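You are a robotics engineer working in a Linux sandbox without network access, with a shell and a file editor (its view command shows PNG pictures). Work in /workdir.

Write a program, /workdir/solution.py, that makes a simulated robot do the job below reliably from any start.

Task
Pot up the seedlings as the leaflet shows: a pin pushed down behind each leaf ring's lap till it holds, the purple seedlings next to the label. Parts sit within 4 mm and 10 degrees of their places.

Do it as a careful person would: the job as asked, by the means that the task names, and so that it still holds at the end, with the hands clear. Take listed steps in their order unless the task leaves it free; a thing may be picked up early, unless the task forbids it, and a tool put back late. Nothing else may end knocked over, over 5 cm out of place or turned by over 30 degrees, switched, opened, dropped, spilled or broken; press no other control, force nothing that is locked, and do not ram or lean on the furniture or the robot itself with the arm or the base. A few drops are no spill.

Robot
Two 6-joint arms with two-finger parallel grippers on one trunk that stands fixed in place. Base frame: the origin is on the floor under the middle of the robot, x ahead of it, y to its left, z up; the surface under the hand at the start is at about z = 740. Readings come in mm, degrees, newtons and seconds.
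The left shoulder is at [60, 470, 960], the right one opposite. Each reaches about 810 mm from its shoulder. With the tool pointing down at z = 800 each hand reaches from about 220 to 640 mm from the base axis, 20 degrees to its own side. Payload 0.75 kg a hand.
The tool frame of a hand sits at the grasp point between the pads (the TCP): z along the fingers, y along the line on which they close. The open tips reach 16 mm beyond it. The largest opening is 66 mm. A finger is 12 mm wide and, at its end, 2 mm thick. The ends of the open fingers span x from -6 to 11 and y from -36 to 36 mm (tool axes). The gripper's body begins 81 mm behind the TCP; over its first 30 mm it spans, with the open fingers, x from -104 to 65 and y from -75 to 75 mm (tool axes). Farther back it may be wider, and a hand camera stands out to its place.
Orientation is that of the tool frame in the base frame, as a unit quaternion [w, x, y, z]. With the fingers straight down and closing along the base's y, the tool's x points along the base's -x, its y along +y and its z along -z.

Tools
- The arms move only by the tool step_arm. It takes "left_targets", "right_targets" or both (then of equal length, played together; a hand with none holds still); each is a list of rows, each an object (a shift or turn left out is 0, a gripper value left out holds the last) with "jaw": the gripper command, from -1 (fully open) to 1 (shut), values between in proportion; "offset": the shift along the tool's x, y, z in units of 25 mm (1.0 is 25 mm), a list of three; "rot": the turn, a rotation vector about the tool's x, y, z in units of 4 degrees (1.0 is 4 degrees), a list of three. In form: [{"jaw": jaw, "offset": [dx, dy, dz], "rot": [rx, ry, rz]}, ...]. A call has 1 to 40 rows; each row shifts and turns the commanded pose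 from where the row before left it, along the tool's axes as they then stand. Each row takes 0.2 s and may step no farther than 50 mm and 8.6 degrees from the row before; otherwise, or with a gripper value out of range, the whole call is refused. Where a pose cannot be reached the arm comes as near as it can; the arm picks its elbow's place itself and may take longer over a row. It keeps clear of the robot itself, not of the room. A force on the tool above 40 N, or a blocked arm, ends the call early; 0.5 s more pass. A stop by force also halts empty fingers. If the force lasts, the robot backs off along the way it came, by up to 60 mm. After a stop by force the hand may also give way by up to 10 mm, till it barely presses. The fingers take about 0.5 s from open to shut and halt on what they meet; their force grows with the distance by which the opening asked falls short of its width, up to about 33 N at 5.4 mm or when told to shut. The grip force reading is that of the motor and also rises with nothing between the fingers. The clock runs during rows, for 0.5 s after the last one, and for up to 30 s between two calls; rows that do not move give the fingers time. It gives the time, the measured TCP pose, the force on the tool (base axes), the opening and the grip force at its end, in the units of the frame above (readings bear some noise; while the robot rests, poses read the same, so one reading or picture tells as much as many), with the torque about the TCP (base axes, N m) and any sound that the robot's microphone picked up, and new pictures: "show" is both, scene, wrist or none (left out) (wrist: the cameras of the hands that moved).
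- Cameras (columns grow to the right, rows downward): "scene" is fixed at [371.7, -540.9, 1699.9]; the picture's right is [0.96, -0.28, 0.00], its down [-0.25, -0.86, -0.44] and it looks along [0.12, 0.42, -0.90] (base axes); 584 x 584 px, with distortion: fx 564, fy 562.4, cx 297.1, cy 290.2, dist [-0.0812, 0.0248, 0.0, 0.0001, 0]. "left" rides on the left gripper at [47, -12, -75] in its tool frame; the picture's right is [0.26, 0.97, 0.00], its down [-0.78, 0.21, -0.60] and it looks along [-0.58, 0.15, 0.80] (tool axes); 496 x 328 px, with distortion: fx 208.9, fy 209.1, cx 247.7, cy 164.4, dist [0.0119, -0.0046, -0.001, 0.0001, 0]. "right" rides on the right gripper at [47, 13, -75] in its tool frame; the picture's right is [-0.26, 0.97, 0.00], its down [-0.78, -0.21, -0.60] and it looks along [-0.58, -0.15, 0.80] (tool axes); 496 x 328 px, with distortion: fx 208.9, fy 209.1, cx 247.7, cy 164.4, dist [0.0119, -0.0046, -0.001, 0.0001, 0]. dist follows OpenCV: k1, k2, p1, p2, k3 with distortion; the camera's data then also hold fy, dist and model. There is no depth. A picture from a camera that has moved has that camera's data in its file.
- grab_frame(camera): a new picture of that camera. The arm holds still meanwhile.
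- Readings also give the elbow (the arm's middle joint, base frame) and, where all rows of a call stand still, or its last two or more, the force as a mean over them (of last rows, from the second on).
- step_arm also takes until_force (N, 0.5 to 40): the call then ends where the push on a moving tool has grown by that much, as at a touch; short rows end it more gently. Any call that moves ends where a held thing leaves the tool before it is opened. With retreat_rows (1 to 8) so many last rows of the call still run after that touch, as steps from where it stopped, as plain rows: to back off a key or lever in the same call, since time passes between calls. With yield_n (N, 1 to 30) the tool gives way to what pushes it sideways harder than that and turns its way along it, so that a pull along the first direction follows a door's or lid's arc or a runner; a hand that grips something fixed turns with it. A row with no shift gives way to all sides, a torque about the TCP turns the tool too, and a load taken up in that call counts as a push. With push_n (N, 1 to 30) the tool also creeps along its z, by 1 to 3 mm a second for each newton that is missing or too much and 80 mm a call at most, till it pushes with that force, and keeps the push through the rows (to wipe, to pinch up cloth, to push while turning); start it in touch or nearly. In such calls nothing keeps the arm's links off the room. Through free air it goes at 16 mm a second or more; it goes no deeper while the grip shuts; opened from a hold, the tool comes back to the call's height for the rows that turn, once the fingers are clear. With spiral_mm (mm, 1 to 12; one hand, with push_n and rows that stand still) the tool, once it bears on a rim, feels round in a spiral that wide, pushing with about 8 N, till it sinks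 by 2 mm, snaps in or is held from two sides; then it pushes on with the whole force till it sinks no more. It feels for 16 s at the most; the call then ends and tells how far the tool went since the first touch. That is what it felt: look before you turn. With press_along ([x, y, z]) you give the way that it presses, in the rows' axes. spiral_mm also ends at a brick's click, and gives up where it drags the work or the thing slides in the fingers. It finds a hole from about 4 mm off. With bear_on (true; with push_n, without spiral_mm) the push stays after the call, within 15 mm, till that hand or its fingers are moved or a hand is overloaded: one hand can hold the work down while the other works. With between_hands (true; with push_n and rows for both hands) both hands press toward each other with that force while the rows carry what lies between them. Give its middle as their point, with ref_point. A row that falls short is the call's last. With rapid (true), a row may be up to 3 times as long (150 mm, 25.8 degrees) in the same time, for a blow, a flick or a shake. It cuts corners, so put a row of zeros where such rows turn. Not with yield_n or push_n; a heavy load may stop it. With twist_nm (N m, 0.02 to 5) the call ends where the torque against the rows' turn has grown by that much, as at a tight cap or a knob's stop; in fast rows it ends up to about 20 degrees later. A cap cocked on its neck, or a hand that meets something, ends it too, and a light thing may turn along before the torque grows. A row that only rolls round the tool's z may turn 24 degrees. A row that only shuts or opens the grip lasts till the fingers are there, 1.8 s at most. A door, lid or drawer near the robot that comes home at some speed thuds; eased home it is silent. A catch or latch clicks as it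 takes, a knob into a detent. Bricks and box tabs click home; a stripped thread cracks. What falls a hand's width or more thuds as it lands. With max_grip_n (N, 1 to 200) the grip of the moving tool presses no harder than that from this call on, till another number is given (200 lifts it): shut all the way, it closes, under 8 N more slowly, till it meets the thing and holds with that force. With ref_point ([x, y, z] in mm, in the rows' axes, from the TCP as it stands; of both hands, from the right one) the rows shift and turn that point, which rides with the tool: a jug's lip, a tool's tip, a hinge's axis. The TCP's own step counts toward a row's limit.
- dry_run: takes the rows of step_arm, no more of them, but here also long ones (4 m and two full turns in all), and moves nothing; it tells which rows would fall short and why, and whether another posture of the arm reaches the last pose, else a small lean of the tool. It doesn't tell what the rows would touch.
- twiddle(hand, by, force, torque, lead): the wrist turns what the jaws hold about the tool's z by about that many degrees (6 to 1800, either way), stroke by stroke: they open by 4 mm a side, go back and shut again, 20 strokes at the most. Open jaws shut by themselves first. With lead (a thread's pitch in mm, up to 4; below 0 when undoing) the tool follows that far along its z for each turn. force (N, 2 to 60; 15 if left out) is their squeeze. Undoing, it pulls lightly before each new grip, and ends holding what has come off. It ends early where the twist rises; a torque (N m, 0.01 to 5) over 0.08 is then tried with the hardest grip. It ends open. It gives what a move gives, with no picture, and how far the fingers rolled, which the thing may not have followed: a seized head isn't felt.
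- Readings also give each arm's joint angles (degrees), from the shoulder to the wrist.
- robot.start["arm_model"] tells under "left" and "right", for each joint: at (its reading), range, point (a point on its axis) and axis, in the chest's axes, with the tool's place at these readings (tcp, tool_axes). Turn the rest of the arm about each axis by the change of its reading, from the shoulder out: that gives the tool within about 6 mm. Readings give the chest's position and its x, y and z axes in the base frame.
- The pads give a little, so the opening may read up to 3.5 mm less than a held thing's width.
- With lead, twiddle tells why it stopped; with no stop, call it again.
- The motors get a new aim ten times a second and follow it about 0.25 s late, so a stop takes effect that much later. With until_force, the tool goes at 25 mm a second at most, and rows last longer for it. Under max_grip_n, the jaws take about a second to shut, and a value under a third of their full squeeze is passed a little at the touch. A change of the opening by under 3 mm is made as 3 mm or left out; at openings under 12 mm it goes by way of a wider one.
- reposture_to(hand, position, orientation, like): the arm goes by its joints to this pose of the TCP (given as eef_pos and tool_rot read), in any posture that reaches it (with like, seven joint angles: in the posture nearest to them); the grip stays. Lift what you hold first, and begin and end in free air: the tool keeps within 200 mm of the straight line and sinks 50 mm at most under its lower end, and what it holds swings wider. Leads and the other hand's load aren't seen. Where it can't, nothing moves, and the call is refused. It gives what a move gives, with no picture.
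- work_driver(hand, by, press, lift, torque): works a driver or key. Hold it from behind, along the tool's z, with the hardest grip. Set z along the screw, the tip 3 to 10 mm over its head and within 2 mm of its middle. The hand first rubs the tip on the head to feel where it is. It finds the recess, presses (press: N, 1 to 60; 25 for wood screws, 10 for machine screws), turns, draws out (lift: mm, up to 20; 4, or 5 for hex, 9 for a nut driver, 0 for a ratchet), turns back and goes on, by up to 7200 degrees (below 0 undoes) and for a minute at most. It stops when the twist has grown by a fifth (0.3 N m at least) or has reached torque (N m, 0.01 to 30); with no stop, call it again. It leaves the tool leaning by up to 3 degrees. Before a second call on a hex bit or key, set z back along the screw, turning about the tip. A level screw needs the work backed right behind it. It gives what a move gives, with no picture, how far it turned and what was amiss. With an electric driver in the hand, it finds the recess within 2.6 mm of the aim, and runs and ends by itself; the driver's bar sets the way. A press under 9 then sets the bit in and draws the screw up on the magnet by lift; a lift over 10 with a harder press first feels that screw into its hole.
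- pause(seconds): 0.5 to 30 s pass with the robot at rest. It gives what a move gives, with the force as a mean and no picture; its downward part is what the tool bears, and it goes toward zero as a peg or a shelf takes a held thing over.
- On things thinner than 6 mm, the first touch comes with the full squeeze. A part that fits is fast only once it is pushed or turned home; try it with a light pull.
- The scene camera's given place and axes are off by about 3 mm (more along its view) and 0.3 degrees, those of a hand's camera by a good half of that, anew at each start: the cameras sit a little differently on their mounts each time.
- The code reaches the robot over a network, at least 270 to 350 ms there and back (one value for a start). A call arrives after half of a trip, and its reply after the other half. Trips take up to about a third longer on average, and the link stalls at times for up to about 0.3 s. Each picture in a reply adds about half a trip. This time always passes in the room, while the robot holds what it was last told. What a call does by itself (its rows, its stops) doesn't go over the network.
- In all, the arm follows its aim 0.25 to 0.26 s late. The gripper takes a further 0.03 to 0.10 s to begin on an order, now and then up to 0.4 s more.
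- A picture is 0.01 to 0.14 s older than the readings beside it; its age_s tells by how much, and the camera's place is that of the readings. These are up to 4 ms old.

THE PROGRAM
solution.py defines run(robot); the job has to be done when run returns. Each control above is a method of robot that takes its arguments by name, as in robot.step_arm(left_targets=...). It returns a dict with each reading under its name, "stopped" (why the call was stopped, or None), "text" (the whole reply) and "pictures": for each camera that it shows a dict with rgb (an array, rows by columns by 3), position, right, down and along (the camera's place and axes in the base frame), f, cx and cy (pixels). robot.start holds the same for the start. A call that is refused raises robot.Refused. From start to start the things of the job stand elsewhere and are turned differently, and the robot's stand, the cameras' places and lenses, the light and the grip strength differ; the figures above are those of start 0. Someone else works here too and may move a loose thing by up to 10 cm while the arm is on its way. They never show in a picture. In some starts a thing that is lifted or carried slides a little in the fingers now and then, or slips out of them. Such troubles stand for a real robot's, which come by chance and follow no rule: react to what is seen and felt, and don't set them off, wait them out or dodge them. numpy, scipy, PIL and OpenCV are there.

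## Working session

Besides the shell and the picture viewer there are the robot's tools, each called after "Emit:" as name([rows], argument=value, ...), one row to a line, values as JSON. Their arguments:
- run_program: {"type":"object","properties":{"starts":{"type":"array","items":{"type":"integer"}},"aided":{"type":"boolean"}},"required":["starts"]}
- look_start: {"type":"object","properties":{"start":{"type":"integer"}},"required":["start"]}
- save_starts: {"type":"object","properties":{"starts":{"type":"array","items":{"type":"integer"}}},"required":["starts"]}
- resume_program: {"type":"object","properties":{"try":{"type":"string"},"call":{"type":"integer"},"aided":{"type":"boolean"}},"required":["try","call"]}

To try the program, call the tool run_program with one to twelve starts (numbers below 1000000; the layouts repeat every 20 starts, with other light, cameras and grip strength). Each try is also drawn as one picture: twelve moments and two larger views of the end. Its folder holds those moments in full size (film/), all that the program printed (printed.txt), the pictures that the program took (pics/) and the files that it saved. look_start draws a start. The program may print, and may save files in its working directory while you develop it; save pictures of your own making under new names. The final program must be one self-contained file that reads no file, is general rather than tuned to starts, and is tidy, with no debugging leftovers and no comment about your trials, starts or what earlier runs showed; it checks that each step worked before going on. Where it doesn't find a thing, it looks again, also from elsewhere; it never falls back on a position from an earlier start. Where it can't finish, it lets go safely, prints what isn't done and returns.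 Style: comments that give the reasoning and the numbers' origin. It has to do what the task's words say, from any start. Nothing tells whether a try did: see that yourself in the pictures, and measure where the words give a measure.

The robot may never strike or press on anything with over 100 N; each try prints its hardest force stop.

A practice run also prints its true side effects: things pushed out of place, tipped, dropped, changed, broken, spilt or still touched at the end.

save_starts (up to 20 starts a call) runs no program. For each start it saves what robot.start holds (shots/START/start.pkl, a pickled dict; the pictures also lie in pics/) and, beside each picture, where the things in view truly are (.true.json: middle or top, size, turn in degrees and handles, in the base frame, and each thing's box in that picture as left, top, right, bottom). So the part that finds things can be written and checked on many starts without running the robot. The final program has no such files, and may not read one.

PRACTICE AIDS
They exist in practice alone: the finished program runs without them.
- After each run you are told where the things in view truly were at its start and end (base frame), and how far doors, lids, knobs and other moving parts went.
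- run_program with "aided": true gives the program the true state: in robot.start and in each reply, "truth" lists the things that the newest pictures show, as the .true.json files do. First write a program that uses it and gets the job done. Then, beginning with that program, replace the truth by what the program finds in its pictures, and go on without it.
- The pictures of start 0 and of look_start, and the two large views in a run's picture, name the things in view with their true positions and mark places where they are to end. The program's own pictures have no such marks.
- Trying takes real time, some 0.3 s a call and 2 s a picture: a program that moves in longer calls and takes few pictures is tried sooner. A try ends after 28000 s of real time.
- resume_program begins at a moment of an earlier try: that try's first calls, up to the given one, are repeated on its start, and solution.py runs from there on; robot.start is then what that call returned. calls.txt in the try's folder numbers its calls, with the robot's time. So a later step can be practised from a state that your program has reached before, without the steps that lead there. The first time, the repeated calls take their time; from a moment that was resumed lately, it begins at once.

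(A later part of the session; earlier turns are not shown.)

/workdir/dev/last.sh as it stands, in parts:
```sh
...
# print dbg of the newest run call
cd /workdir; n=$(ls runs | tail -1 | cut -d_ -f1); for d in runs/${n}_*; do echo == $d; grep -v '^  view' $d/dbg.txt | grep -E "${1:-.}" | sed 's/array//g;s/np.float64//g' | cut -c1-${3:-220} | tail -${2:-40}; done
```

```bash
cd /workdir && wc -l runs/095_start110/calls.txt; head -3 runs/095_start110/calls.txt; ls runs/095_start110/pics | grep png | sed -n '150,230p' | tr '\n' ' '; ls runs/095_start110/film; cat dev/dbg.py; cat dev/e20.py; cat dev/state.py
```

```text
475 runs/095_start110/calls.txt
1 1.9 s reposture_to
2 3.6 s reposture_to
3 9.2 s step_arm
00_0s.png
01_48s.png
02_103s.png
03_137s.png
04_194s.png
05_275s.png
06_382s.png
07_536s.png
08_739s.png
09_866s.png
10_1013s.png
11_1165s.png
np.set_printoptions(precision=2,suppress=True,linewidth=200)
_dbg=open('dbg.txt','w')
def log(*a): print(*a,file=_dbg,flush=True)
def things(r,key): return [t for t in r['truth'] if key in t['name']]
def say(a,tag=''):
    log(tag,'t=%.1f'%a.reply['time'],a.side[0],a.place,'F',a.force,'w',a.width,'g',a.reply[a.side+'_grip_force'],'cmd-q',a.command-a.joints,a.reply['stopped'])
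import pickle
LOG=[]
_vi=View.__init__
def _view_init(self,arm):
    _vi(self,arm);self.n=len(LOG)
    import inspect
    tag='/'.join(f.function for f in inspect.stack()[2:8] if f.function not in('send','follow','travel','move','look','run','<listcomp>','<module>','wrapper'))
    LOG.append(dict(side=arm.side,tag=tag,reply=arm.reply,error=arm.error.copy(),mount=arm.mount.copy()));log('  view',self.n,tag,'t=%.0f'%arm.reply['time'])
View.__init__=_view_init
def trace(cls,name,show=lambda self,a,r:r):
    f=getattr(cls,name)
    def wrapper(self,*a,**k):
        try: r=f(self,*a,**k)
        except Trouble as e: log(name,'TROUBLE',e);raise
        log(name,show(self,a,r));return r
    setattr(cls,name,wrapper)
_rd=Arm.read
def _read(self,reply):
    _rd(self,reply);self.force=np.array(reply[self.side+'_force'],float)
    if reply.get('stopped'): log(' STOP',self.side,reply['stopped'][:90],self.place,self.width,reply[self.side+'_grip_force'])
    for w in ('click','thud','crack','snap'):
        if w in reply.get('text',''):
            i=reply['text'].index(w);log(' SOUND',reply['text'][max(0,i-60):i+60].replace('\n',' '))
Arm.read=_read
def _pack(o):
    if isinstance(o,(Job,Arm,Mat,Body)): return ('OBJ',type(o).__name__,{k:_pack(v) for k,v in vars(o).items() if k not in('robot','match','reply','view')})
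    if isinstance(o,dict): return {k:_pack(v) for k,v in o.items()}
    if isinstance(o,list): return [_pack(v) for v in o]
    return o
def _unpack(o):
    if isinstance(o,tuple) and len(o)==3 and isinstance(o[0],str) and o[0]=='OBJ':
        x=object.__new__(globals()[o[1]]);vars(x).update({k:_unpack(v) for k,v in o[2].items()});return x
    if isinstance(o,dict): return {k:_unpack(v) for k,v in o.items()}
    if isinstance(o,list): return [_unpack(v) for v in o]
    return o
def checkpoint(j,name,robot):
    t=max(j.left.reply['time'],j.right.reply['time'])
    pickle.dump((_pack(j),t,vars(robot).get('first',robot.start)),open(name+'.state','wb'));log('CHECKPOINT',name,'t=%.1f'%t)
def restore(robot):
    import glob
    best=None
    for f in sorted(glob.glob('/workdir/runs/*/*.state')):
        s=pickle.load(open(f,'rb'))
        if np.abs(s[0][2]['left'][2]['joints']-Arm.__dict__['inverse'](_unpack(s[0][2]['left']),*_pose(robot.start,'left'))).max()<0.6 and abs(s[1]-robot.start['time'])<8 and (best is None or abs(s[1]-robot.start['time'])<=abs(best[1]-robot.start['time'])): best=s;log('state',f)
    j=_unpack(best[0]);robot.first=best[2];j.failures=collections.Counter()
    for k,v in vars(Job(type('R',(),{'start':best[2]}))).items(): vars(j).setdefault(k,v)
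    for a in j.left,j.right:
        for k,v in vars(Arm(type('R',(),{'start':best[2]}),a.side)).items(): vars(a).setdefault(k,v)
        a.robot=robot;a.read(robot.start)
    return j
def _pose(reply,side):
    w,*v=unit(np.array(reply[side+'_tool_rot']));return np.array(reply[side+'_eef_pos']),turn(unit(np.array(v))*2*np.degrees(np.arctan2(np.linalg.norm(v),w)))
def dump(robot): pickle.dump(dict(start=vars(robot).get('first',robot.start),log=LOG),open('log.pkl','wb'))
def B(b): return None if b is None else (b.place.round(1),round(float(b.yaw),1),round(b.tilt,1))
def tru(arm,key,near):
    T=[t for t in arm.reply.get('truth',[]) if key in t['name']]
    if not T: return None
    t=min(T,key=lambda t:apart(t['centre'],near));return (t['centre'],t['yaw'],t['tilt']) if apart(t['centre'],near)<45 else None
_fo=Arm.follow
_mv=open('moves.txt','w')
def _follow(self,path,*a,**k):
    q0=self.joints.copy();r=_fo(self,path,*a,**k)
    print('t=%.0f'%self.reply['time'],self.side[0],'want',path[-1]-q0,'short',path[-1]-self.joints,'mid',self.leads.mean(0),file=_mv,flush=True);return r
Arm.follow=_follow
def logtrims():
    _tr=Arm.trim
    def _trim(self,in_tool,target,*a,**k):
        m0=target-self.point(in_tool);t0=self.reply['time'];_tr(self,in_tool,target,*a,**k);log(' trim',m0,'->',target-self.point(in_tool),'%.1fs'%(self.reply['time']-t0))
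    Arm.trim=_trim
UNTIL=None
KEY={'ring':'ring','pin':'pin','seedling':'seedl','label':'label'}
def _sh(self,a,r):
    arm=a[0];r=arm.source;return (arm.held.NAME,'at',B(r),'true',tru(arm,KEY[r.NAME],r.place),'lean %.0f'%tilt_of(-arm.axes[:,2]),'w',arm.width)
trace(Job,'take',_sh)
trace(Job,'carry',lambda s,a,r:(a[0].held.place.round(1),turn_of(a[0].held.axes.T@a[0].axes.T@a[1].axes).round(1),'sh %.2f'%a[0].held.match.share if hasattr(a[0].held,'match') else '','w',a[0].width))
trace(Job,'track_tray',lambda s,a,r:(None if r is None else round(r,1),s.tray.round(1)))
trace(Job,'check',lambda s,a,r:(a[1].NAME,a[2],B(s.seated[a[1].NAME,a[2]]),'true',tru(a[0],KEY[a[1].NAME],s.on_tray(a[1]).place),'tray',[(t['centre'],t['yaw']) for t in things(a[0].reply,'tray')]))
trace(Job,'relay_place',lambda s,a,r:B(r))
trace(Job,'find',lambda s,a,r:(r.NAME,r.colour,B(r),len(s.loose)))
trace(Arm,"press",lambda s,a,r:(s.snapped,(s.point(a[0])-a[1]).round(1)))
trace(Arm,"ease",lambda s,a,r:(s.point(a[0])-a[1]).round(1))
trace(Job,'see_board')
_fs=fit_slot
def fit_slot(v,t):
    r=_fs(v,t);log('slot',t,None if r is None else r-t);return r
trace(Job,'see_ring',lambda s,a,r:r and (B(r),r.sure,'tip in ring',r.local(a[0].arm.point(a[0].arm.held.foot)).round(1)))
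_be=Arm.bear
def _bear(self,in_tool,target,load):
    _be(self,in_tool,target,load);log('  bear z %.1f load %.1f'%(self.point(in_tool)[2],load),(self.point(in_tool)-target).round(1),'lag %.1f'%((self.command-self.joints-self.lead(self.joints,1))[1]/self.give(in_tool)[1]),'F',self.force[2],'w',self.width)
Arm.bear=_bear
logtrims()
for _n in ('tray',*KEY):
    def _mk(name,f):
        def wrapper(self,k):
            log('##',name,k,'t=%.0f'%max(self.left.reply['time'],self.right.reply['time']))
            try: f(self,k)
            except Trouble as e: log('FAILED',name,k,e);raise
            if not any(n==name for n,_ in self.undone()):
                checkpoint(self,name,self.left.robot)
                if name==UNTIL: raise Done()
        return wrapper
    setattr(Job,'seat_'+_n,_mk(_n,getattr(Job,'seat_'+_n)))
class Done(Exception): pass
_run=run
def run(robot):
    try:
        if robot.start['time']<1: return _run(robot)
        j=restore(robot);j.goal=j.goal if j.goal is not None else j.tray.copy()
        j.work()
        for a in j.left,j.right: j.leave(a)
    except Done: pass
    except Trouble as e: log('TROUBLE',e)
    finally: dump(robot)
_lo=Ring.locate
def _loc(self,view,gripped=False):
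    r=_lo(self,view,gripped)
    if gripped and self.foot[2]<COLLAR: log('INCOLLAR',r and (round(r.tilt,1),(view.tool.axes.T@r.axes[:,2]).round(2),(view.tool.axes.T@(r.foot-self.foot)).round(1)),tru(view.arm,'ring',self.place))
    return r
Ring.locate=_loc
_shw=Pin.shows
def _shows(self,view,a,b):
    tops=view.plan(view.light,self.place,self.place[2],2,0.5)[2].reshape(-1,3)
    log('SHOWS',a,'%.0f'%self.streak(view,[view.orange()],tops,np.linspace(a,b,6)).mean(0).max(),view.n);return _shw(self,view,a,b)
Pin.shows=_shows
exec(open('dev/off.py').read())
def _unpack(o):
    if isinstance(o,tuple) and len(o)==3 and isinstance(o[0],str) and o[0]=='OBJ':
        x=object.__new__(globals()[o[1]]);vars(x).update({k:_unpack(v) for k,v in o[2].items()});return x
    if isinstance(o,dict): return {k:_unpack(v) for k,v in o.items()}
    if isinstance(o,list): return [_unpack(v) for v in o]
    return o
def state(fn): return _unpack(pickle.load(open(fn,'rb'))[0])
```

```bash
cd /workdir && ls runs/095_start110/pics | tail -80 | tr '\n' ' '; cat runs/095_start110/pics/491_right.json; echo; cat runs/095_start110/pics/497_right.json; tail -70 runs/095_start110/calls.txt | tr '\n' ';'
```

```text
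427_left.json 427_left.png 428_left.json 428_left.png 435_left.json 435_left.png 436_left.json 436_left.png 445_left.json 445_left.png 447_right.json 447_right.png 449_right.json 449_right.png 450_right.json 450_right.png 455_right.json 455_right.png 459_right.json 459_right.png 461_left.json 461_left.png 463_left.json 463_left.png 468_left.json 468_left.png 469_left.json 469_left.png 479_left.json 479_left.png 481_right.json 481_right.png 482_right.json 482_right.png 484_right.json 484_right.png 485_right.json 485_right.png 486_right.json 486_right.png 491_right.json 491_right.png 497_right.json 497_right.png 499_left.json 499_left.png 501_left.json 501_left.png 502_left.json 502_left.png 504_right.json 504_right.png 505_right.json 505_right.png 506_right.json 506_right.png 507_right.json 507_right.png 508_right.json 508_right.png 509_right.json 509_right.png 510_right.json 510_right.png 511_right.json 511_right.png 512_right.json 512_right.png 513_right.json 513_right.png 515_right.json 515_right.png 516_left.json 516_left.png 519_left.json 519_left.png 522_left.json 522_left.png 525_left.json 525_left.png {"position": [267.5, -37.4, 896.0], "right": [0.9644, -0.263, -0.0298], "down": [-0.1913, -0.7703, 0.6084], "along": [-0.1829, -0.581, -0.7932], "f": 208.9, "cx": 247.7, "cy": 164.4, "fy": 209.1, "dist": [0.0119, -0.0046, -0.001, 0.0001, 0], "model": "radial", "age_s": 0.036}
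{"position": [275.0, -36.2, 929.6], "right": [0.9551, -0.2854, -0.0798], "down": [-0.177, -0.7654, 0.6186], "along": [-0.2377, -0.5767, -0.7816], "f": 208.9, "cx": 247.7, "cy": 164.4, "fy": 209.1, "dist": [0.0119, -0.0046, -0.001, 0.0001, 0], "model": "radial", "age_s": 0.048}406 940.0 s step_arm;407 942.0 s step_arm;408 943.5 s step_arm;409 946.1 s step_arm;410 955.3 s step_arm;411 962.0 s step_arm;412 964.7 s step_arm;413 966.7 s step_arm;414 969.3 s step_arm;415 971.2 s step_arm;416 974.6 s step_arm;417 979.0 s step_arm;418 981.3 s step_arm;419 983.3 s step_arm;420 984.9 s step_arm;421 986.5 s step_arm;422 988.1 s step_arm;423 991.9 s step_arm;424 993.5 s step_arm;425 995.0 s step_arm;426 996.6 s step_arm;427 998.2 s step_arm;428 1000.8 s step_arm;429 1007.2 s step_arm;430 1010.2 s step_arm;431 1013.1 s step_arm;432 1016.1 s step_arm;433 1019.7 s step_arm;434 1023.5 s step_arm;435 1025.5 s step_arm;436 1028.1 s step_arm;437 1031.5 s step_arm;438 1040.3 s step_arm;439 1041.7 s step_arm;440 1045.5 s step_arm;441 1047.2 s step_arm;442 1048.7 s step_arm;443 1050.7 s step_arm;444 1052.8 s step_arm;445 1055.4 s step_arm;446 1066.2 s step_arm;447 1071.8 s step_arm;448 1076.7 s step_arm;449 1082.9 s step_arm;450 1090.6 s step_arm;451 1095.4 s step_arm;452 1098.1 s step_arm;453 1103.0 s step_arm;454 1107.0 s step_arm;455 1110.9 s step_arm;456 1114.5 s step_arm;457 1117.5 s step_arm;458 1122.7 s step_arm;459 1126.4 s step_arm;460 1129.7 s step_arm;461 1134.5 s step_arm;462 1138.8 s step_arm;463 1140.6 s step_arm;464 1141.6 s reposture_to;465 1143.0 s step_arm;466 1144.7 s step_arm;467 1145.7 s reposture_to;468 1146.9 s step_arm;469 1148.7 s step_arm;470 1149.7 s reposture_to;471 1150.9 s step_arm;472 1152.6 s step_arm;473 1153.6 s reposture_to;474 1158.6 s step_arm;475 1164.4 s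 step_arm;
```

```bash
cd /workdir && cp solution.py tmp/solution_ctx14a.py && cat > solution.py <<'E'
def run(robot):
    r=robot.start
    print({k:v for k,v in r.items() if k.startswith('right') or k in('time','stopped')})
    r=robot.grab_frame(camera='right')
    print([t for t in r['truth'] if 'seedl' in t['name']])
E
```

```text
(no output)
```

Emit:
resume_program(try="095_start110", call=443, aided=true)

```text
start 110: the program ran to its end; ended at 1051 s after 1 calls; force stops 0; side effects: pot plug is still touched; picture: runs/096_start110/film.png
truly, at the start (base frame, mm): black potting tray middle [408.0, 19.0, 757.0], turned -91.0 degrees; rolled leaf ring middle [282.0, 391.0, 765.0], turned -81.0 degrees; green plug seedling middle [281.0, -239.0, 789.0], turned -83.0 degrees; rolled leaf ring middle [274.0, 316.0, 765.0], turned -136.0 degrees; green plug seedling middle [405.0, -305.0, 789.0], turned -83.0 degrees; rolled leaf ring middle [365.0, 380.0, 765.0], turned -36.0 degrees; green plug seedling middle [287.0, -411.0, 789.0], turned -171.0 degrees; rolled leaf ring middle [356.0, 305.0, 765.0], turned -91.0 degrees; purple plug seedling middle [395.0, -225.0, 789.0], turned -83.0 degrees; rolled leaf ring middle [447.0, 374.0, 765.0], turned -116.0 degrees; purple plug seedling middle [291.0, -319.0, 789.0], turned -83.0 degrees; rolled leaf ring middle [439.0, 294.0, 765.0], turned -61.0 degrees; purple plug seedling middle [415.0, -384.0, 789.0], turned -83.0 degrees; yellow row label middle [493.0, -273.0, 789.0], turned -83.0 degrees; palm rib pin middle [268.0, 237.0, 768.0], turned 174.0 degrees; palm rib pin middle [311.0, 232.0, 768.0], turned 174.0 degrees
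truly, at the end (base frame, mm): black potting tray middle [340.0, 27.0, 757.0], turned -179.0 degrees; rolled leaf ring middle [409.0, 75.0, 771.0], turned -179.0 degrees; green plug seedling middle [281.0, -239.0, 789.0], turned -83.0 degrees; rolled leaf ring middle [338.0, 74.0, 771.0], turned -177.0 degrees; green plug seedling middle [405.0, -305.0, 789.0], turned -83.0 degrees; rolled leaf ring middle [410.0, 6.0, 771.0], turned -178.0 degrees; green plug seedling middle [287.0, -411.0, 789.0], turned -171.0 degrees; rolled leaf ring middle [271.0, 4.0, 771.0], turned -178.0 degrees; purple plug seedling middle [271.0, 2.0, 795.0], turned -178.0 degrees; rolled leaf ring middle [269.0, 72.0, 771.0], turned -177.0 degrees; purple plug seedling middle [254.0, -86.0, 792.0], turned 179.0 degrees; rolled leaf ring middle [341.0, 5.0, 771.0], turned -173.0 degrees; purple plug seedling middle [341.0, 2.0, 795.0], turned -178.0 degrees; yellow row label middle [493.0, -273.0, 789.0], turned -83.0 degrees; palm rib pin middle [269.0, 22.0, 787.0], turned -131.0 degrees; palm rib pin middle [338.0, 23.0, 786.0], turned -135.0 degrees
{'stopped': None, 'time': 1050.7, 'right_eef_pos': [254.1, -84.8, 788.2], 'right_tool_rot': [-0.025, 0.716, 0.696, -0.035], 'right_force': [-4.2, -6.6, 0.7], 'right_torque': [0.09, 0.0, 0.04], 'right_width': 25.5, 'right_grip_force': 4.3, 'right_joint angles': [61.5, 32.6, 0.0, 97.5, 4.9, 53.0, 150.0], 'right_elbow': [161.0, -284.0, 1180.8], "right joints allow a turn about the tool's z of": [20.0, -320.0]}
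[{'name': 'green plug seedling', 'centre': [281.0, -239.0, 789.0], 'size': [33.0, 46.0, 81.0], 'yaw': -83.0, 'tilt': 0, 'foot_top_z': [748.0, 829.0]}, {'name': 'green plug seedling', 'centre': [405.0, -305.0, 789.0], 'size': [33.0, 46.0, 81.0], 'yaw': -83.0, 'tilt': 0, 'foot_top_z': [748.0, 829.0]}, {'name': 'green plug seedling', 'centre': [287.0, -411.0, 789.0], 'size': [33.0, 46.0, 81.0], 'yaw': -171.0, 'tilt': 0, 'foot_top_z': [748.0, 829.0]}, {'name': 'purple plug seedling', 'centre': [271.0, 2.0, 795.0], 'size': [33.0, 46.0, 81.0], 'yaw': -178.0, 'tilt': 0, 'foot_top_z': [754.0, 835.0]}, {'name': 'purple plug seedling', 'centre': [254.0, -86.0, 792.0], 'size': [33.0, 46.0, 81.0], 'yaw': 179.0, 'tilt': 14, 'foot_top_z': [746.0, 838.0]}, {'name': 'purple plug seedling', 'centre': [341.0, 2.0, 795.0], 'size': [33.0, 46.0, 81.0], 'yaw': -178.0, 'tilt': 0, 'foot_top_z': [754.0, 835.0]}]
```

```bash
cd /workdir && ls runs/096_start110/pics runs/096_start110/; python3 - <<'E'
from PIL import Image
import glob
fs=['runs/095_start110/pics/491_right.png']+sorted(glob.glob('runs/096_start110/pics/*right.png'))[-1:]+['runs/095_start110/pics/455_right.png','runs/095_start110/pics/486_right.png']
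ims=[Image.open(f).convert('RGB').resize((744,492)) for f in fs]
W=Image.new('RGB',(1488,984))
for i,m in enumerate(ims): W.paste(m,((i%2)*744,(i//2)*492))
W.save('tmp/a.png')
E
```

```text
runs/096_start110/:
calls.txt
film
film.png
pics
printed.txt
solution.py

runs/096_start110/pics:
497_right.json
497_right.png
```

View /workdir/tmp/a.png

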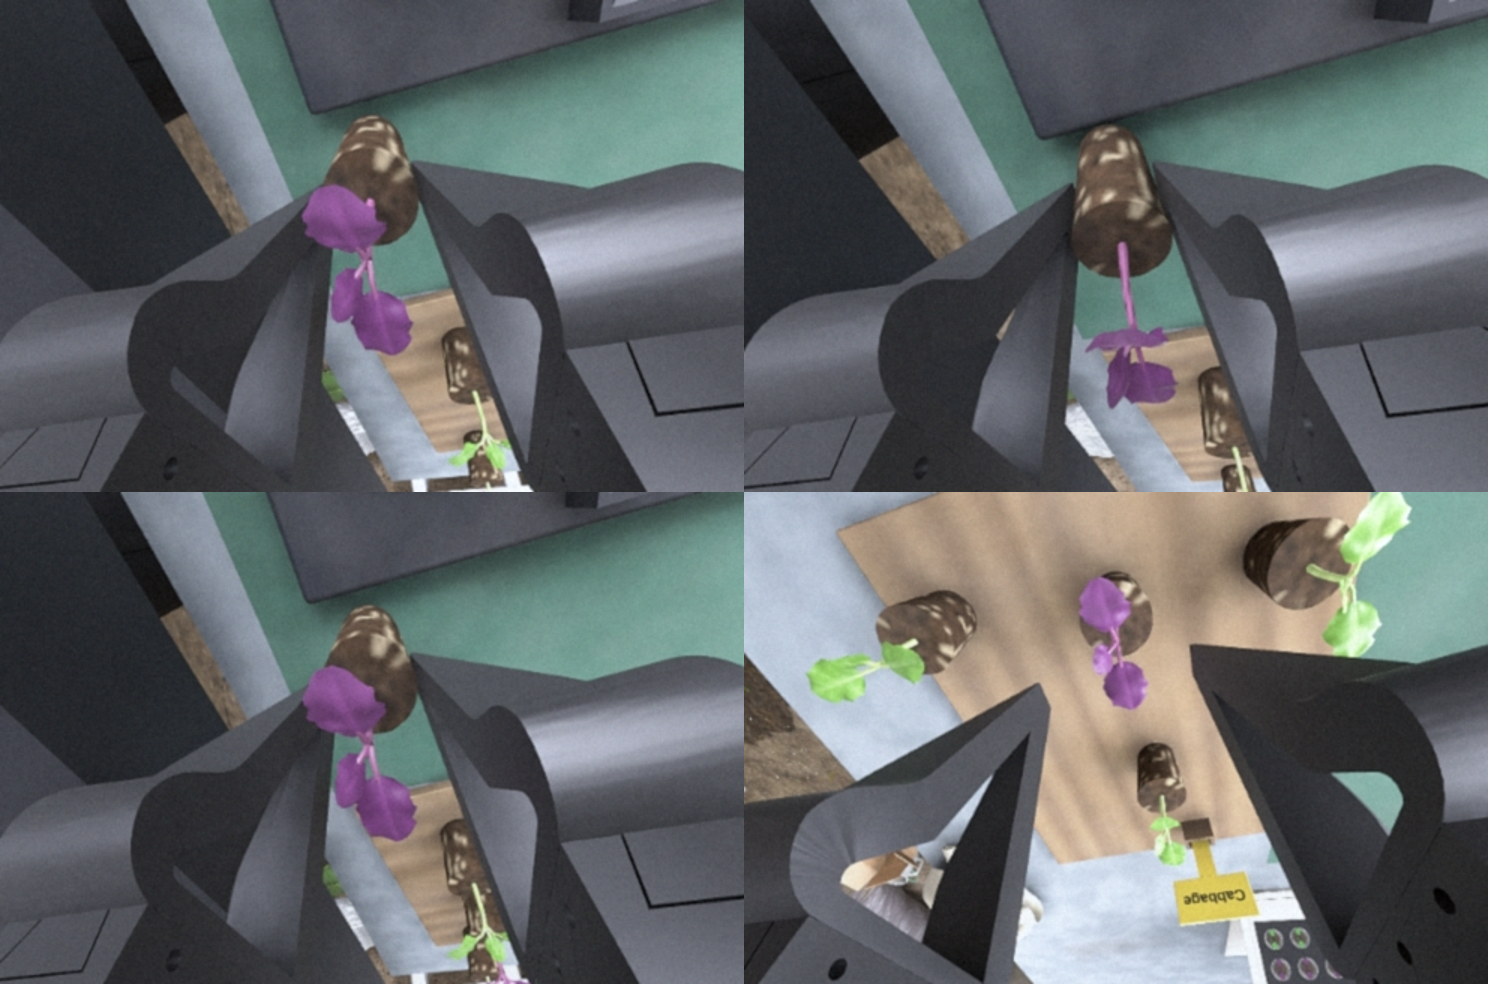

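Emit:
resume_program(try="095_start110", call=440, aided=true)

```text
start 110: the program ran to its end; ended at 1046 s after 1 calls; force stops 0; side effects: pot plug is still touched; picture: runs/097_start110/film.png
truly, at the start (base frame, mm): black potting tray middle [408.0, 19.0, 757.0], turned -91.0 degrees; rolled leaf ring middle [282.0, 391.0, 765.0], turned -81.0 degrees; green plug seedling middle [281.0, -239.0, 789.0], turned -83.0 degrees; rolled leaf ring middle [274.0, 316.0, 765.0], turned -136.0 degrees; green plug seedling middle [405.0, -305.0, 789.0], turned -83.0 degrees; rolled leaf ring middle [365.0, 380.0, 765.0], turned -36.0 degrees; green plug seedling middle [287.0, -411.0, 789.0], turned -171.0 degrees; rolled leaf ring middle [356.0, 305.0, 765.0], turned -91.0 degrees; purple plug seedling middle [395.0, -225.0, 789.0], turned -83.0 degrees; rolled leaf ring middle [447.0, 374.0, 765.0], turned -116.0 degrees; purple plug seedling middle [291.0, -319.0, 789.0], turned -83.0 degrees; rolled leaf ring middle [439.0, 294.0, 765.0], turned -61.0 degrees; purple plug seedling middle [415.0, -384.0, 789.0], turned -83.0 degrees; yellow row label middle [493.0, -273.0, 789.0], turned -83.0 degrees; palm rib pin middle [268.0, 237.0, 768.0], turned 174.0 degrees; palm rib pin middle [311.0, 232.0, 768.0], turned 174.0 degrees
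truly, at the end (base frame, mm): black potting tray middle [340.0, 27.0, 757.0], turned -179.0 degrees; rolled leaf ring middle [409.0, 75.0, 771.0], turned -179.0 degrees; green plug seedling middle [281.0, -239.0, 789.0], turned -83.0 degrees; rolled leaf ring middle [338.0, 74.0, 771.0], turned -177.0 degrees; green plug seedling middle [405.0, -305.0, 789.0], turned -83.0 degrees; rolled leaf ring middle [410.0, 6.0, 771.0], turned -178.0 degrees; green plug seedling middle [287.0, -411.0, 789.0], turned -171.0 degrees; rolled leaf ring middle [271.0, 4.0, 771.0], turned -178.0 degrees; purple plug seedling middle [271.0, 2.0, 795.0], turned -178.0 degrees; rolled leaf ring middle [269.0, 72.0, 771.0], turned -177.0 degrees; purple plug seedling middle [253.0, -80.0, 794.0], turned -179.0 degrees; rolled leaf ring middle [341.0, 5.0, 771.0], turned -173.0 degrees; purple plug seedling middle [341.0, 2.0, 795.0], turned -178.0 degrees; yellow row label middle [493.0, -273.0, 789.0], turned -83.0 degrees; palm rib pin middle [269.0, 22.0, 787.0], turned -131.0 degrees; palm rib pin middle [338.0, 23.0, 786.0], turned -135.0 degrees
{'stopped': None, 'time': 1045.5, 'right_eef_pos': [253.4, -83.3, 795.9], 'right_tool_rot': [-0.021, 0.711, 0.703, -0.029], 'right_force': [-2.4, -2.3, 0.2], 'right_torque': [0.04, -0.09, -0.04], 'right_width': 25.5, 'right_grip_force': 4.9, 'right_joint angles': [62.0, 31.6, 0.0, 97.5, 4.0, 53.4, 150.1], 'right_elbow': [158.0, -287.0, 1183.8], "right joints allow a turn about the tool's z of": [20.0, -320.0]}
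[{'name': 'green plug seedling', 'centre': [281.0, -239.0, 789.0], 'size': [33.0, 46.0, 81.0], 'yaw': -83.0, 'tilt': 0, 'foot_top_z': [748.0, 829.0]}, {'name': 'green plug seedling', 'centre': [405.0, -305.0, 789.0], 'size': [33.0, 46.0, 81.0], 'yaw': -83.0, 'tilt': 0, 'foot_top_z': [748.0, 829.0]}, {'name': 'green plug seedling', 'centre': [287.0, -411.0, 789.0], 'size': [33.0, 46.0, 81.0], 'yaw': -171.0, 'tilt': 0, 'foot_top_z': [748.0, 829.0]}, {'name': 'purple plug seedling', 'centre': [271.0, 2.0, 795.0], 'size': [33.0, 46.0, 81.0], 'yaw': -178.0, 'tilt': 0, 'foot_top_z': [754.0, 835.0]}, {'name': 'purple plug seedling', 'centre': [253.0, -80.0, 794.0], 'size': [33.0, 46.0, 81.0], 'yaw': -179.0, 'tilt': 5, 'foot_top_z': [751.0, 836.0]}, {'name': 'purple plug seedling', 'centre': [341.0, 2.0, 795.0], 'size': [33.0, 46.0, 81.0], 'yaw': -178.0, 'tilt': 0, 'foot_top_z': [754.0, 835.0]}]
```

```bash
cd /workdir && grep -n "TABLE\b" src/s1*.py src/s4*.py | head; sed -n 1,60p src/s1*.py; grep -n "class Part" -A95 src/s5*.py | head -130
```

```text
src/s4_tray.py:5:TABLE = 740.0
src/s4_tray.py:6:BOARD = TABLE + 8  # top of both boards
src/s4_tray.py:7:PLATE = TABLE + 12  # top of the tray's plate, whose edge is 8 mm thick
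src/s4_tray.py:12:SLOT = np.array([0.0, 75.0, TABLE + 34])
src/s4_tray.py:139:            green, seen, self.grid = view.plan(view.greenness - view.grey(view.greenness), tray, TABLE, 330, self.CELL)
src/s4_tray.py:140:            warm = view.plan(view.warmth - view.grey(view.warmth), tray, TABLE, 330, self.CELL)[0]
src/s4_tray.py:147:        beside = (np.abs((self.grid - at(tray, TABLE)) @ about_z(tray[2]))[..., :2] < TRAY_HALF + 25).all(-1)
"""Pot up six seedlings as the leaflet shows.

The leaflet's steps are: the tray, a leaf ring in each of its six collars, a pin behind each
ring's lap, three purple seedlings in the row at the label's slot, three green ones in the
other row, and the label.

Rings and pins stand on a board to the left of the mat, seedlings and label on one to its
right. The tray is first slid to where the left hand can work upright over all its collars.
The right hand passes the seedlings on by way of the mat, and puts in the label.

The arms' readings are off by more than a pin allows. So both arms are calibrated on the
tray, and every part is measured with the hand's camera three times: before it is gripped,
in the fingers together with its seat, and after it is let go. A step that fails is begun
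anew from what is then seen.
"""
import collections
import contextlib
import copy
import itertools
import re

import cv2
import numpy as np
from scipy import ndimage
from scipy.optimize import least_squares

# ---------------------------------------------------------------------------
# Small geometry helpers. Lengths are in mm and angles in degrees throughout.
# ---------------------------------------------------------------------------
UP = np.array([0.0, 0.0, 1.0])
DOWN = np.diag([-1.0, 1.0, -1.0])  # fingers straight down, camera on the robot's side


class Trouble(Exception):
    """A step did not work out; the text says what was seen or felt."""


class Stuck(Trouble):
    """Trouble that another try would only make worse."""


def turn(vector):
    """Rotation matrix of a rotation vector."""
    return cv2.Rodrigues(np.radians(np.asarray(vector, float)))[0]


def turn_of(matrix):
    """Rotation vector of a rotation matrix."""
    return np.degrees(cv2.Rodrigues(np.ascontiguousarray(matrix))[0].ravel())


def about_z(angle):
    return turn([0, 0, angle])


def about_y(angle):
    return turn([0, angle, 0])


def wrap(angle, period=360.0):
12:class Part(Body):
13-    colour, sure, MOST_LEAN, PIVOT = None, True, 30, np.zeros(3)
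14-
15-    @property
16-    def foot(self):
17-        return self.point([0, 0, -self.HEIGHT])
18-
19-    def hide(self, view):
20-        for hull in self.hulls():
21-            view.hide(hull, 3)
22-
23-    def is_like(self, other):
24-        return (self.NAME, self.colour) == (other.NAME, other.colour)
25-
26-    def off(self, other):
27-        """How far it is from another pose: in mm, and in degrees of turn and of tilt."""
28-        return (np.linalg.norm(self.place - other.place), abs(wrap(self.yaw - other.yaw, self.PERIOD)),
29-                abs(self.tilt - other.tilt))
30-
31-    def locate(self, view, gripped=False):
32-        """The part as a picture shows it near this pose, or None. It may have slid or tipped."""
33-        part = self.fit_held(view) if gripped else self.fit(view)
34-        if part:
35-            return part
36-        # Starts 8 mm and 15 degrees apart are close enough for the fit to catch.
37-        starts = itertools.product((0, -8, 8), (0,) if gripped else (0, -8, 8), (0, -8, 8), (0, -15, 15))
38-        found = (self.put(self.place + view.tool.axes @ shift, turn(tip * view.tool.axes[:, 1]) @ self.axes)
39-                 .fit(view, gripped=gripped, loose=True) for *shift, tip in starts)
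40-        found = (part for part in found if part and (not gripped or part.lies_in(view.tool)))
41-        return max(found, key=lambda part: part.match.hit.sum(), default=None)
42-
43-    def lies_in(self, hand):
44-        """Whether it is where the pads can hold it: between them, along them, and short of their ends."""
45-        held = self.within(hand)
46-        return abs(held.place[1] - self.IN_HAND[1]) < 4 and abs(held.axes[1, 2]) < 0.15 and held.place[2] < TIP[2]
47-
48-    def squashed(self, points, view, share):
49-        """Points of the part in the base frame, when the fingers squash it by that share of its width."""
50-        across = view.tool.axes[:, 1]
51-        return self.point(points) - share * np.outer(points @ self.axes.T @ across, across)
52-
53-    @classmethod
54-    def distinct(cls, found):
55-        """Drop what was found twice or not at all."""
56-        parts = []
57-        for part in filter(None, found):
58-            if all(apart(part.place, other.place) > 20 for other in parts):
59-                parts.append(part)
60-        return parts
61-
62-
63-class Ring(Part):
64-    """Its frame lies in the middle of its rim, the lap toward -y."""
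65-
66-    NAME, HEIGHT, RADIUS, PERIOD = "ring", 34.0, 19.0, 360
67-    # It is pinched by its wall, so that it stays round. Deeper than these 7 mm, the wider pads would flatten it.
68-    IN_HAND = np.array([3.3, -17.8, 9.0])
69-    FACINGS = (100, 110, 90, 75, 125, 60)  # the fingers beside the lap, which the camera then sees
70-    OPENING, GRIP, CARRY = 16.0, (0.0, 10), 851.0
71-    LOOK, HOVERS = 45.0, (38.0, 16.0)
72-    POCKET = np.array([0.0, -21.0, 0.0])  # middle of the gap behind the lap, 2 mm from its edges
73-    WALL = 18.25  # radius of the leaf itself
74-    RIM = circle((0, 0, 0), WALL, 60)  # its pale cut edge
75-    LAP = np.array([(18.7 + 5.25 * np.cos(np.radians(90 * a / 24)) ** 2) * heading(a - 90)
76-                    for a in np.linspace(-17, 17, 13)])
77-
78-    def hulls(self):
79-        return [self.point(np.r_[circle((0, 0, 0), 20, 16), circle((0, 0, -self.HEIGHT), 20, 16), self.LAP])]
80-
81-    def foot_edges(self, eye, lap_known):
82-        """The stretches of its foot that show from a place: through its opening, and outside, away from the lap."""
83-        eye, bearings = self.local(eye), np.arange(-100, 260, 6)
84-        outward = np.array([heading(b) for b in bearings])
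85-        points = self.WALL * outward - self.HEIGHT * UP
86-        inside = np.linalg.norm(points + (eye - points) * self.HEIGHT / (self.HEIGHT + eye[2]), axis=1) < self.WALL - 2
87-        outside = (outward @ eye > 25) & (np.abs(wrap(bearings + 100)) > 42) & lap_known
88-        for shown, kind in (inside, "rise"), (outside, "fall"):
89-            stretches, count = ndimage.label(shown)
90-            yield from ((points[stretches == n], kind) for n in range(1, count + 1) if (stretches == n).sum() > 3)
91-
92-    def fit(self, view, spread=(8, 8, 3, 1, 1), reaches=(8, 5, 3), lap_known=False, gripped=False, loose=False):
93-        """The ring as the picture shows it, or None. If its lap isn't seen, `sure` is false and the yaw is kept."""
94-        if loose:
95-            spread, reaches = (8, 8, 8, 12, 12), (10, 6, 4, 3, 2)
96-
97-        def shaped(points, values):
98-            return self.moved(values).squashed(points, view, values[6] / (2 * self.RADIUS))
99-
100-        def rim(values):
101-            return [Curve(shaped(self.RIM, values), view.light, "line", 5)]
102-
103-        def lap(values):
104-            return [Curve(shaped(self.LAP, values), view.light, "line", 4)]
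105-
106-        # The last value says by how much the fingers squash the ring.
107-        doubt = 1.0 if gripped else 0.01
```

```bash
cd /workdir && sed -n 1,162p src/s4*.py; for r in runs/079_start* ; do echo $r; grep -E "^relay_place|^take \('seedling" $r/dbg.txt | sed 's/array//g;s/np.float64//g' | awk 'NR<=3' | cut -c1-150; done
```

```text
# ---------------------------------------------------------------------------
# The tray. Its frame: x along the rows, y from the front toward the label.
# The sizes of all things were measured in hand camera pictures.
# ---------------------------------------------------------------------------
TABLE = 740.0
BOARD = TABLE + 8  # top of both boards
PLATE = TABLE + 12  # top of the tray's plate, whose edge is 8 mm thick
COLLAR = PLATE + 10
SEAT = PLATE + 2  # what stands in a collar rests at this height
TRAY_HALF = np.array([115.0, 90.0])
SOCKETS = np.array([[x, y, 0.0] for y in (25, -45) for x in (70, 0, -70)])  # label's row first
SLOT = np.array([0.0, 75.0, TABLE + 34])
BOARD_HALF = np.array([150.0, 125.0])
HOLDERS = np.array([[x, -85.0, 0.0] for x in range(-110, 111, 44)])  # of the pins, in their board's frame


def corners(pose, half=TRAY_HALF):
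    return placed([[*half * s, 0] for s in ((1, 1), (-1, 1), (-1, -1), (1, -1))], pose)


def plate_edges(view, outline, top):
    """The outline of a plate 8 mm thick: where its side shows, that is the side's lower edge."""
    for a, b in zip(outline, np.roll(outline, -1, 0)):
        yield line(a, b, 50) + UP * (top - 8 * (np.cross(b - a, view.eye - a)[2] < 0))


def rectangles(view, inside, outside, half, centre, z):
    """Poses of the three best rectangles of a size, with one image high inside and another round them."""
    cell, yaws, scores = 5.0, np.arange(0, 180, 5), []
    x, y = np.meshgrid(*[np.arange(-42, 43) * cell] * 2, indexing="ij")
    (inside, seen, grid), (outside, _, _) = (view.plan(image, centre, z, 350, cell) for image in (inside, outside))
    for c, s, _ in map(heading, yaws):
        beyond = np.maximum(np.abs(c * x + s * y) - half[0], np.abs(c * y - s * x) - half[1])
        scores.append(local_mean(outside, seen, (beyond > 3) & (beyond < 22), 0.3) + local_mean(inside, seen, beyond < -3, 0.4))
    return [np.r_[grid[i, j, :2], yaws[k]] for k, i, j in peaks(np.array(scores), 3, 7)]


def tray_curves(view, values, marks):
    """The plate's outline on the green mat, the tops of the collars' dark walls, and further curves in its frame."""
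    curves = [Curve(edge, view.greenness, "rise", 3) for edge in plate_edges(view, corners(values[:3]), PLATE)]
    for socket in placed(SOCKETS, values[:3]):
        near = bearing(view.eye - socket)
        curves.append(Curve(arc(at(socket, COLLAR - 0.3), 23.75, near, 70, 12), view.light, "fall", 4))
        curves.append(Curve(arc(at(socket, COLLAR - 2.5), 20.25, near + 180, 70, 12), view.light, "rise", 4))
    curves += [Curve(placed(mark.points, values), mark.image, mark.kind, mark.least, mark.free) for mark in marks]
    return shifted(curves, at(values, PLATE), *values[3:])


def fit_tray(view, pose, rough=False, lift=0.0, marks=()):
    """Values: x, y, yaw, and how far the tray seems raised and tilted. None if it isn't there.

    `rough` allows for an arm that is not calibrated yet.
    """
    level = [15, 4, 4] if rough else [1.5, 0.4, 0.4]
    fit = Fit(view, lambda v: tray_curves(view, v, ())[:4], [*pose, 0, 0, 0], [15, 15, 5, *level],
              (20, 14, 8, 4) if rough else (10, 6, 4), np.array([*pose, lift, 0, 0]))
    fit = Fit(view, lambda v: tray_curves(view, v, marks), [*pose, 0, 0, 0], [30, 30, 10, *level], (5, 3, 2, 2), fit.values)
    (outline, outline_seen), (inner, inner_seen) = fit.share_of(0, 4), fit.share_of(4, len(fit.curves))
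    # The collars tell front from back. Once that is known they may be hidden, if the outline is clear.
    plain = not rough and (inner_seen < 10 or outline > 0.8 and outline_seen > 30)
    good = outline > 0.5 and outline_seen > 15 and (inner > 0.5 or plain)
    return fit if good and fit.scatter[:2].max() < 1.5 else None


def search_tray(view, yaw=None):
    """Look all over a picture for a grey rectangle of the tray's size with green round it.

    `yaw` is the turn that it had before; without it, the arm is taken as not calibrated yet.
    """
    green, fits, rough = np.clip(view.greenness - view.grey(view.greenness), -30, 30), [], yaw is None
    for lift in (0, -25, 25) if rough else (0,):  # a camera that is tilted sees it too large or small
        for pose in rectangles(view, -np.abs(green), np.maximum(green, 0), TRAY_HALF, (470, 40), PLATE + lift):
            yaws = (pose[2], pose[2] - 180) if rough else (yaw + wrap(pose[2] - yaw, 180),)
            fits += [fit_tray(view, np.r_[pose[:2], one], rough, lift) for one in yaws]
    return max(filter(None, fits), key=lambda fit: fit.hit.sum(), default=None)


def fit_slot(view, tray):
    """The tray's pose, shifted so that the slot lies on the dark slit in its funnel; None if that isn't seen."""
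    def slit(shift):
        outline = corners(np.r_[placed(SLOT, tray)[:2] + shift, tray[2]], np.array([7.3, 1.4])) + (SLOT[2] - 2) * UP
        return [Curve(line(a, b, count), view.light, "rise", 8) for a, b, count in zip(outline, np.roll(outline, -1, 0), (10, 3) * 2)]

    guess = max(itertools.product(np.arange(-5, 5.1, 0.5), repeat=2), key=lambda shift: strength(view, slit(shift), 6))
    fit = Fit(view, slit, guess, [1, 1], (1.5, 1.5))
    return tray + np.r_[fit.values, 0] if fit.share > 0.6 and fit.hit.sum() > 12 else None


def search_board(view, centre):
    """The pins' board, from its edge along the pins and the two corners there, or None."""
    def outline(values):
        _, near, along, far = plate_edges(view, corners(values, BOARD_HALF), BOARD)
        return [Curve(edge, view.warmth, "fall", 6) for edge in (along, near, far[:14])]  # a card stands on the rest

    fits = [Fit(view, outline, [x, y, wrap(yaw, 90)], [25, 25, 5], (24, 14, 8, 4, 3))
            for x, y, yaw in rectangles(view, view.wood(), -view.wood(), BOARD_HALF, centre, BOARD)]
    fits = [fit for fit in fits if all(share > 0.6 and seen > 12 for share, seen in map(fit.share_of, (0, 1)))]
    return max(fits, key=lambda fit: fit.hit.sum(), default=None)


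def calibrate(arm, sightings):
    """Fit the joints' offsets to (view, fit) pairs of the resting tray. Returns its pose and each view's misfit."""
    measured = []  # the hand's pose in the tray's frame
    for view, fit in sightings:
        x, y, yaw, lift, tilt_x, tilt_y = fit.values
        axes = turn([tilt_x, tilt_y, 0]) @ about_z(yaw)
        measured.append((view.joints, axes.T @ (fit.tool.place - [x, y, PLATE + lift]), axes.T @ fit.tool.axes))
    first = sightings[-1][1].values[:3]

    def misses(v):
        error, pose = v[:9], v[9:]
        parts = []
        for joints, place, axes in measured:
            true_place, true_axes = arm.pose_at(joints, error)
            parts += [(placed(place, pose) + PLATE * UP - true_place) / 0.6,
                      turn_of(about_z(pose[2]) @ axes @ true_axes.T) / 0.15]
        # As the robot's description says, the readings are some degrees off but only some
        # millimetres at the tips.
        parts += [error / [1.5, 0.5, 0.7, 4, 2, 3, 20, 20, 20],
                  (arm.pose_at(joints, error)[0] - arm.forward(joints)[0]) / 8,
                  (pose - first) / 100]
        return np.concatenate(parts)

    solution = least_squares(misses, np.r_[arm.error, first], loss="soft_l1", f_scale=1.5)
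    arm.error = solution.x[:9]
    for view, _ in sightings:
        view.correct()
    return solution.x[9:], np.abs(solution.fun[:6 * len(measured)]).reshape(-1, 6).max(1)


class Mat:
    """Map of the mat as far as the boards leave it free. The tray is kept on it, and so on the table."""

    CELL = 3.0

    def __init__(self, views, tray):
        mat = wood = looks = 0
        for view in views:
            green, seen, self.grid = view.plan(view.greenness - view.grey(view.greenness), tray, TABLE, 330, self.CELL)
            warm = view.plan(view.warmth - view.grey(view.warmth), tray, TABLE, 330, self.CELL)[0]
            mat = mat + (seen & (green > 12) & (warm < 0))  # leaves are a warmer green
            wood, looks = wood + (seen & (green < -5) & (warm > 15)), looks + seen
        mat, wood = (cv2.morphologyEx((votes > 0.45 * looks).astype(np.uint8), cv2.MORPH_OPEN, np.ones((size, size)))
                     for votes, size in ((mat, 3), (wood, 7)))
        # Only the green patches that reach up to the tray are mat; it goes on under the tray.
        labels = cv2.connectedComponents(mat)[1]
        beside = (np.abs((self.grid - at(tray, TABLE)) @ about_z(tray[2]))[..., :2] < TRAY_HALF + 25).all(-1)
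        cells = cv2.findNonZero(np.isin(labels, labels[beside & (mat > 0)]).astype(np.uint8))
        if cells is None or len(cells) * self.CELL ** 2 < 30000:
            raise Trouble("the mat under the tray is not seen")
        free = cv2.fillConvexPoly(np.zeros_like(mat), cv2.convexHull(cells), 1) * (1 - wood)
        self.room_map = cv2.distanceTransform(free, cv2.DIST_L2, 5) * self.CELL
        self.middle = self.places(30).mean(0)

    def room(self, points):
        """How far points are from the mat's edge or a board."""
        return sample(self.room_map, (np.asarray(points)[..., :2] - self.grid[0, 0, :2])[..., ::-1] / self.CELL)

    def places(self, least):
        return self.grid[self.room_map >= least]


runs/079_start84
relay_place (([267.4, -48.6, 780. ]), -178.1, 0.0)
take ('seedling', 'at', (([ 438.4, -331.6,  788. ]), 143.2, 0.0), 'true', ([442.0, -337.0, 789.0], 143.0, 2), 'lean 0', 'w', 25.8)
take ('seedling', 'at', (([273.2, -54.5, 779.9]), -177.9, 0.0), 'true', ([274.0, -55.0, 781.0], -177.0, 0), 'lean 1', 'w', 26.6)
runs/079_start85
relay_place (([318.6,  -9.5, 780. ]), -177.1, 0.0)
take ('seedling', 'at', (([ 409.2, -209.9,  787.2]), -96.0, 0.0), 'true', ([404.0, -205.0, 789.0], -97.0, 0), 'lean 0', 'w', 26.2)
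take ('seedling', 'at', (([313.3,  -6.6, 779. ]), -178.4, 0.0), 'true', ([315.0, -3.0, 781.0], -178.0, 0), 'lean 0', 'w', 26.9)
runs/079_start87
relay_place (([318.2,   3.5, 780. ]), -178.9, 0.0)
take ('seedling', 'at', (([ 392.5, -138.3,  788.1]), -89.9, 0.0), 'true', ([396.0, -145.0, 789.0], -90.0, 1), 'lean 0', 'w', 27.0)
take ('seedling', 'at', (([319.2,  -5.1, 779.7]), 179.9, 0.0), 'true', ([320.0, -4.0, 781.0], -179.0, 1), 'lean 0', 'w', 27.0)
runs/079_start90
runs/079_start94
relay_place (([319.7,  -6.5, 780. ]), -179.8, 0.0)
take ('seedling', 'at', (([ 398.4, -265.4,  787.8]), 151.5, 0.0), 'true', ([393.0, -264.0, 789.0], 152.0, 0), 'lean 0', 'w', 26.2)
take ('seedling', 'at', (([316.1,  -4.1, 780.2]), 180.0, 0.0), 'true', ([316.0, -2.0, 781.0], -179.0, 1), 'lean 0', 'w', 26.2)
runs/079_start95
relay_place (([267. , -49.5, 780. ]), -178.1, 0.0)
take ('seedling', 'at', (([ 460.9, -342.4,  788.4]), -85.4, 0.0), 'true', ([465.0, -342.0, 789.0], -84.0, 2), 'lean 1', 'w', 27.3)
take ('seedling', 'at', (([264.9, -51.6, 780.1]), -178.6, 0.0), 'true', ([267.0, -48.0, 781.0], -177.0, 1), 'lean 0', 'w', 26.0)
runs/079_start96
relay_place (([365.9,  -7.1, 780. ]), -178.8, 0.0)
take ('seedling', 'at', (([ 554.1, -323.1,  785.6]), -86.2, 0.0), 'true', ([559.0, -321.0, 789.0], -87.0, 1), 'lean 0', 'w', 25.8)
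take ('seedling', 'at', (([366.6,  -6.3, 780.3]), -179.0, 0.0), 'true', ([366.0, -8.0, 781.0], -179.0, 0), 'lean 1', 'w', 26.2)
runs/079_start97
relay_place (([270. , -47.7, 780. ]), -178.4, 0.0)
take ('seedling', 'at', (([ 438.8, -331.1,  786.5]), -97.6, 0.0), 'true', ([441.0, -329.0, 789.0], -97.0, 1), 'lean 0', 'w', 26.2)
take ('seedling', 'at', (([273.7, -42.9, 779.4]), -178.9, 0.0), 'true', ([273.0, -45.0, 781.0], -178.0, 1), 'lean 0', 'w', 27.1)
runs/079_start98
relay_place (([266.9, -50.4, 780. ]), -177.7, 0.0)
take ('seedling', 'at', (([ 460.8, -288.2,  788.6]), -86.0, 0.0), 'true', ([460.0, -287.0, 789.0], -85.0, 1), 'lean 0', 'w', 26.3)
take ('seedling', 'at', (([264.4, -52.5, 781.2]), -178.0, 0.0), 'true', ([267.0, -50.0, 781.0], -177.0, 1), 'lean 0', 'w', 26.6)
runs/079_start99
relay_place (([267.3, -49. , 780. ]), -178.8, 0.0)
take ('seedling', 'at', (([ 343.5, -250.4,  788.6]), -89.2, 0.0), 'true', ([346.0, -250.0, 789.0], -90.0, 2), 'lean 0', 'w', 25.8)
take ('seedling', 'at', (([265.6, -51.6, 782.3]), 179.6, 0.0), 'true', ([269.0, -50.0, 781.0], -179.0, 2), 'lean 0', 'w', 26.5)
```

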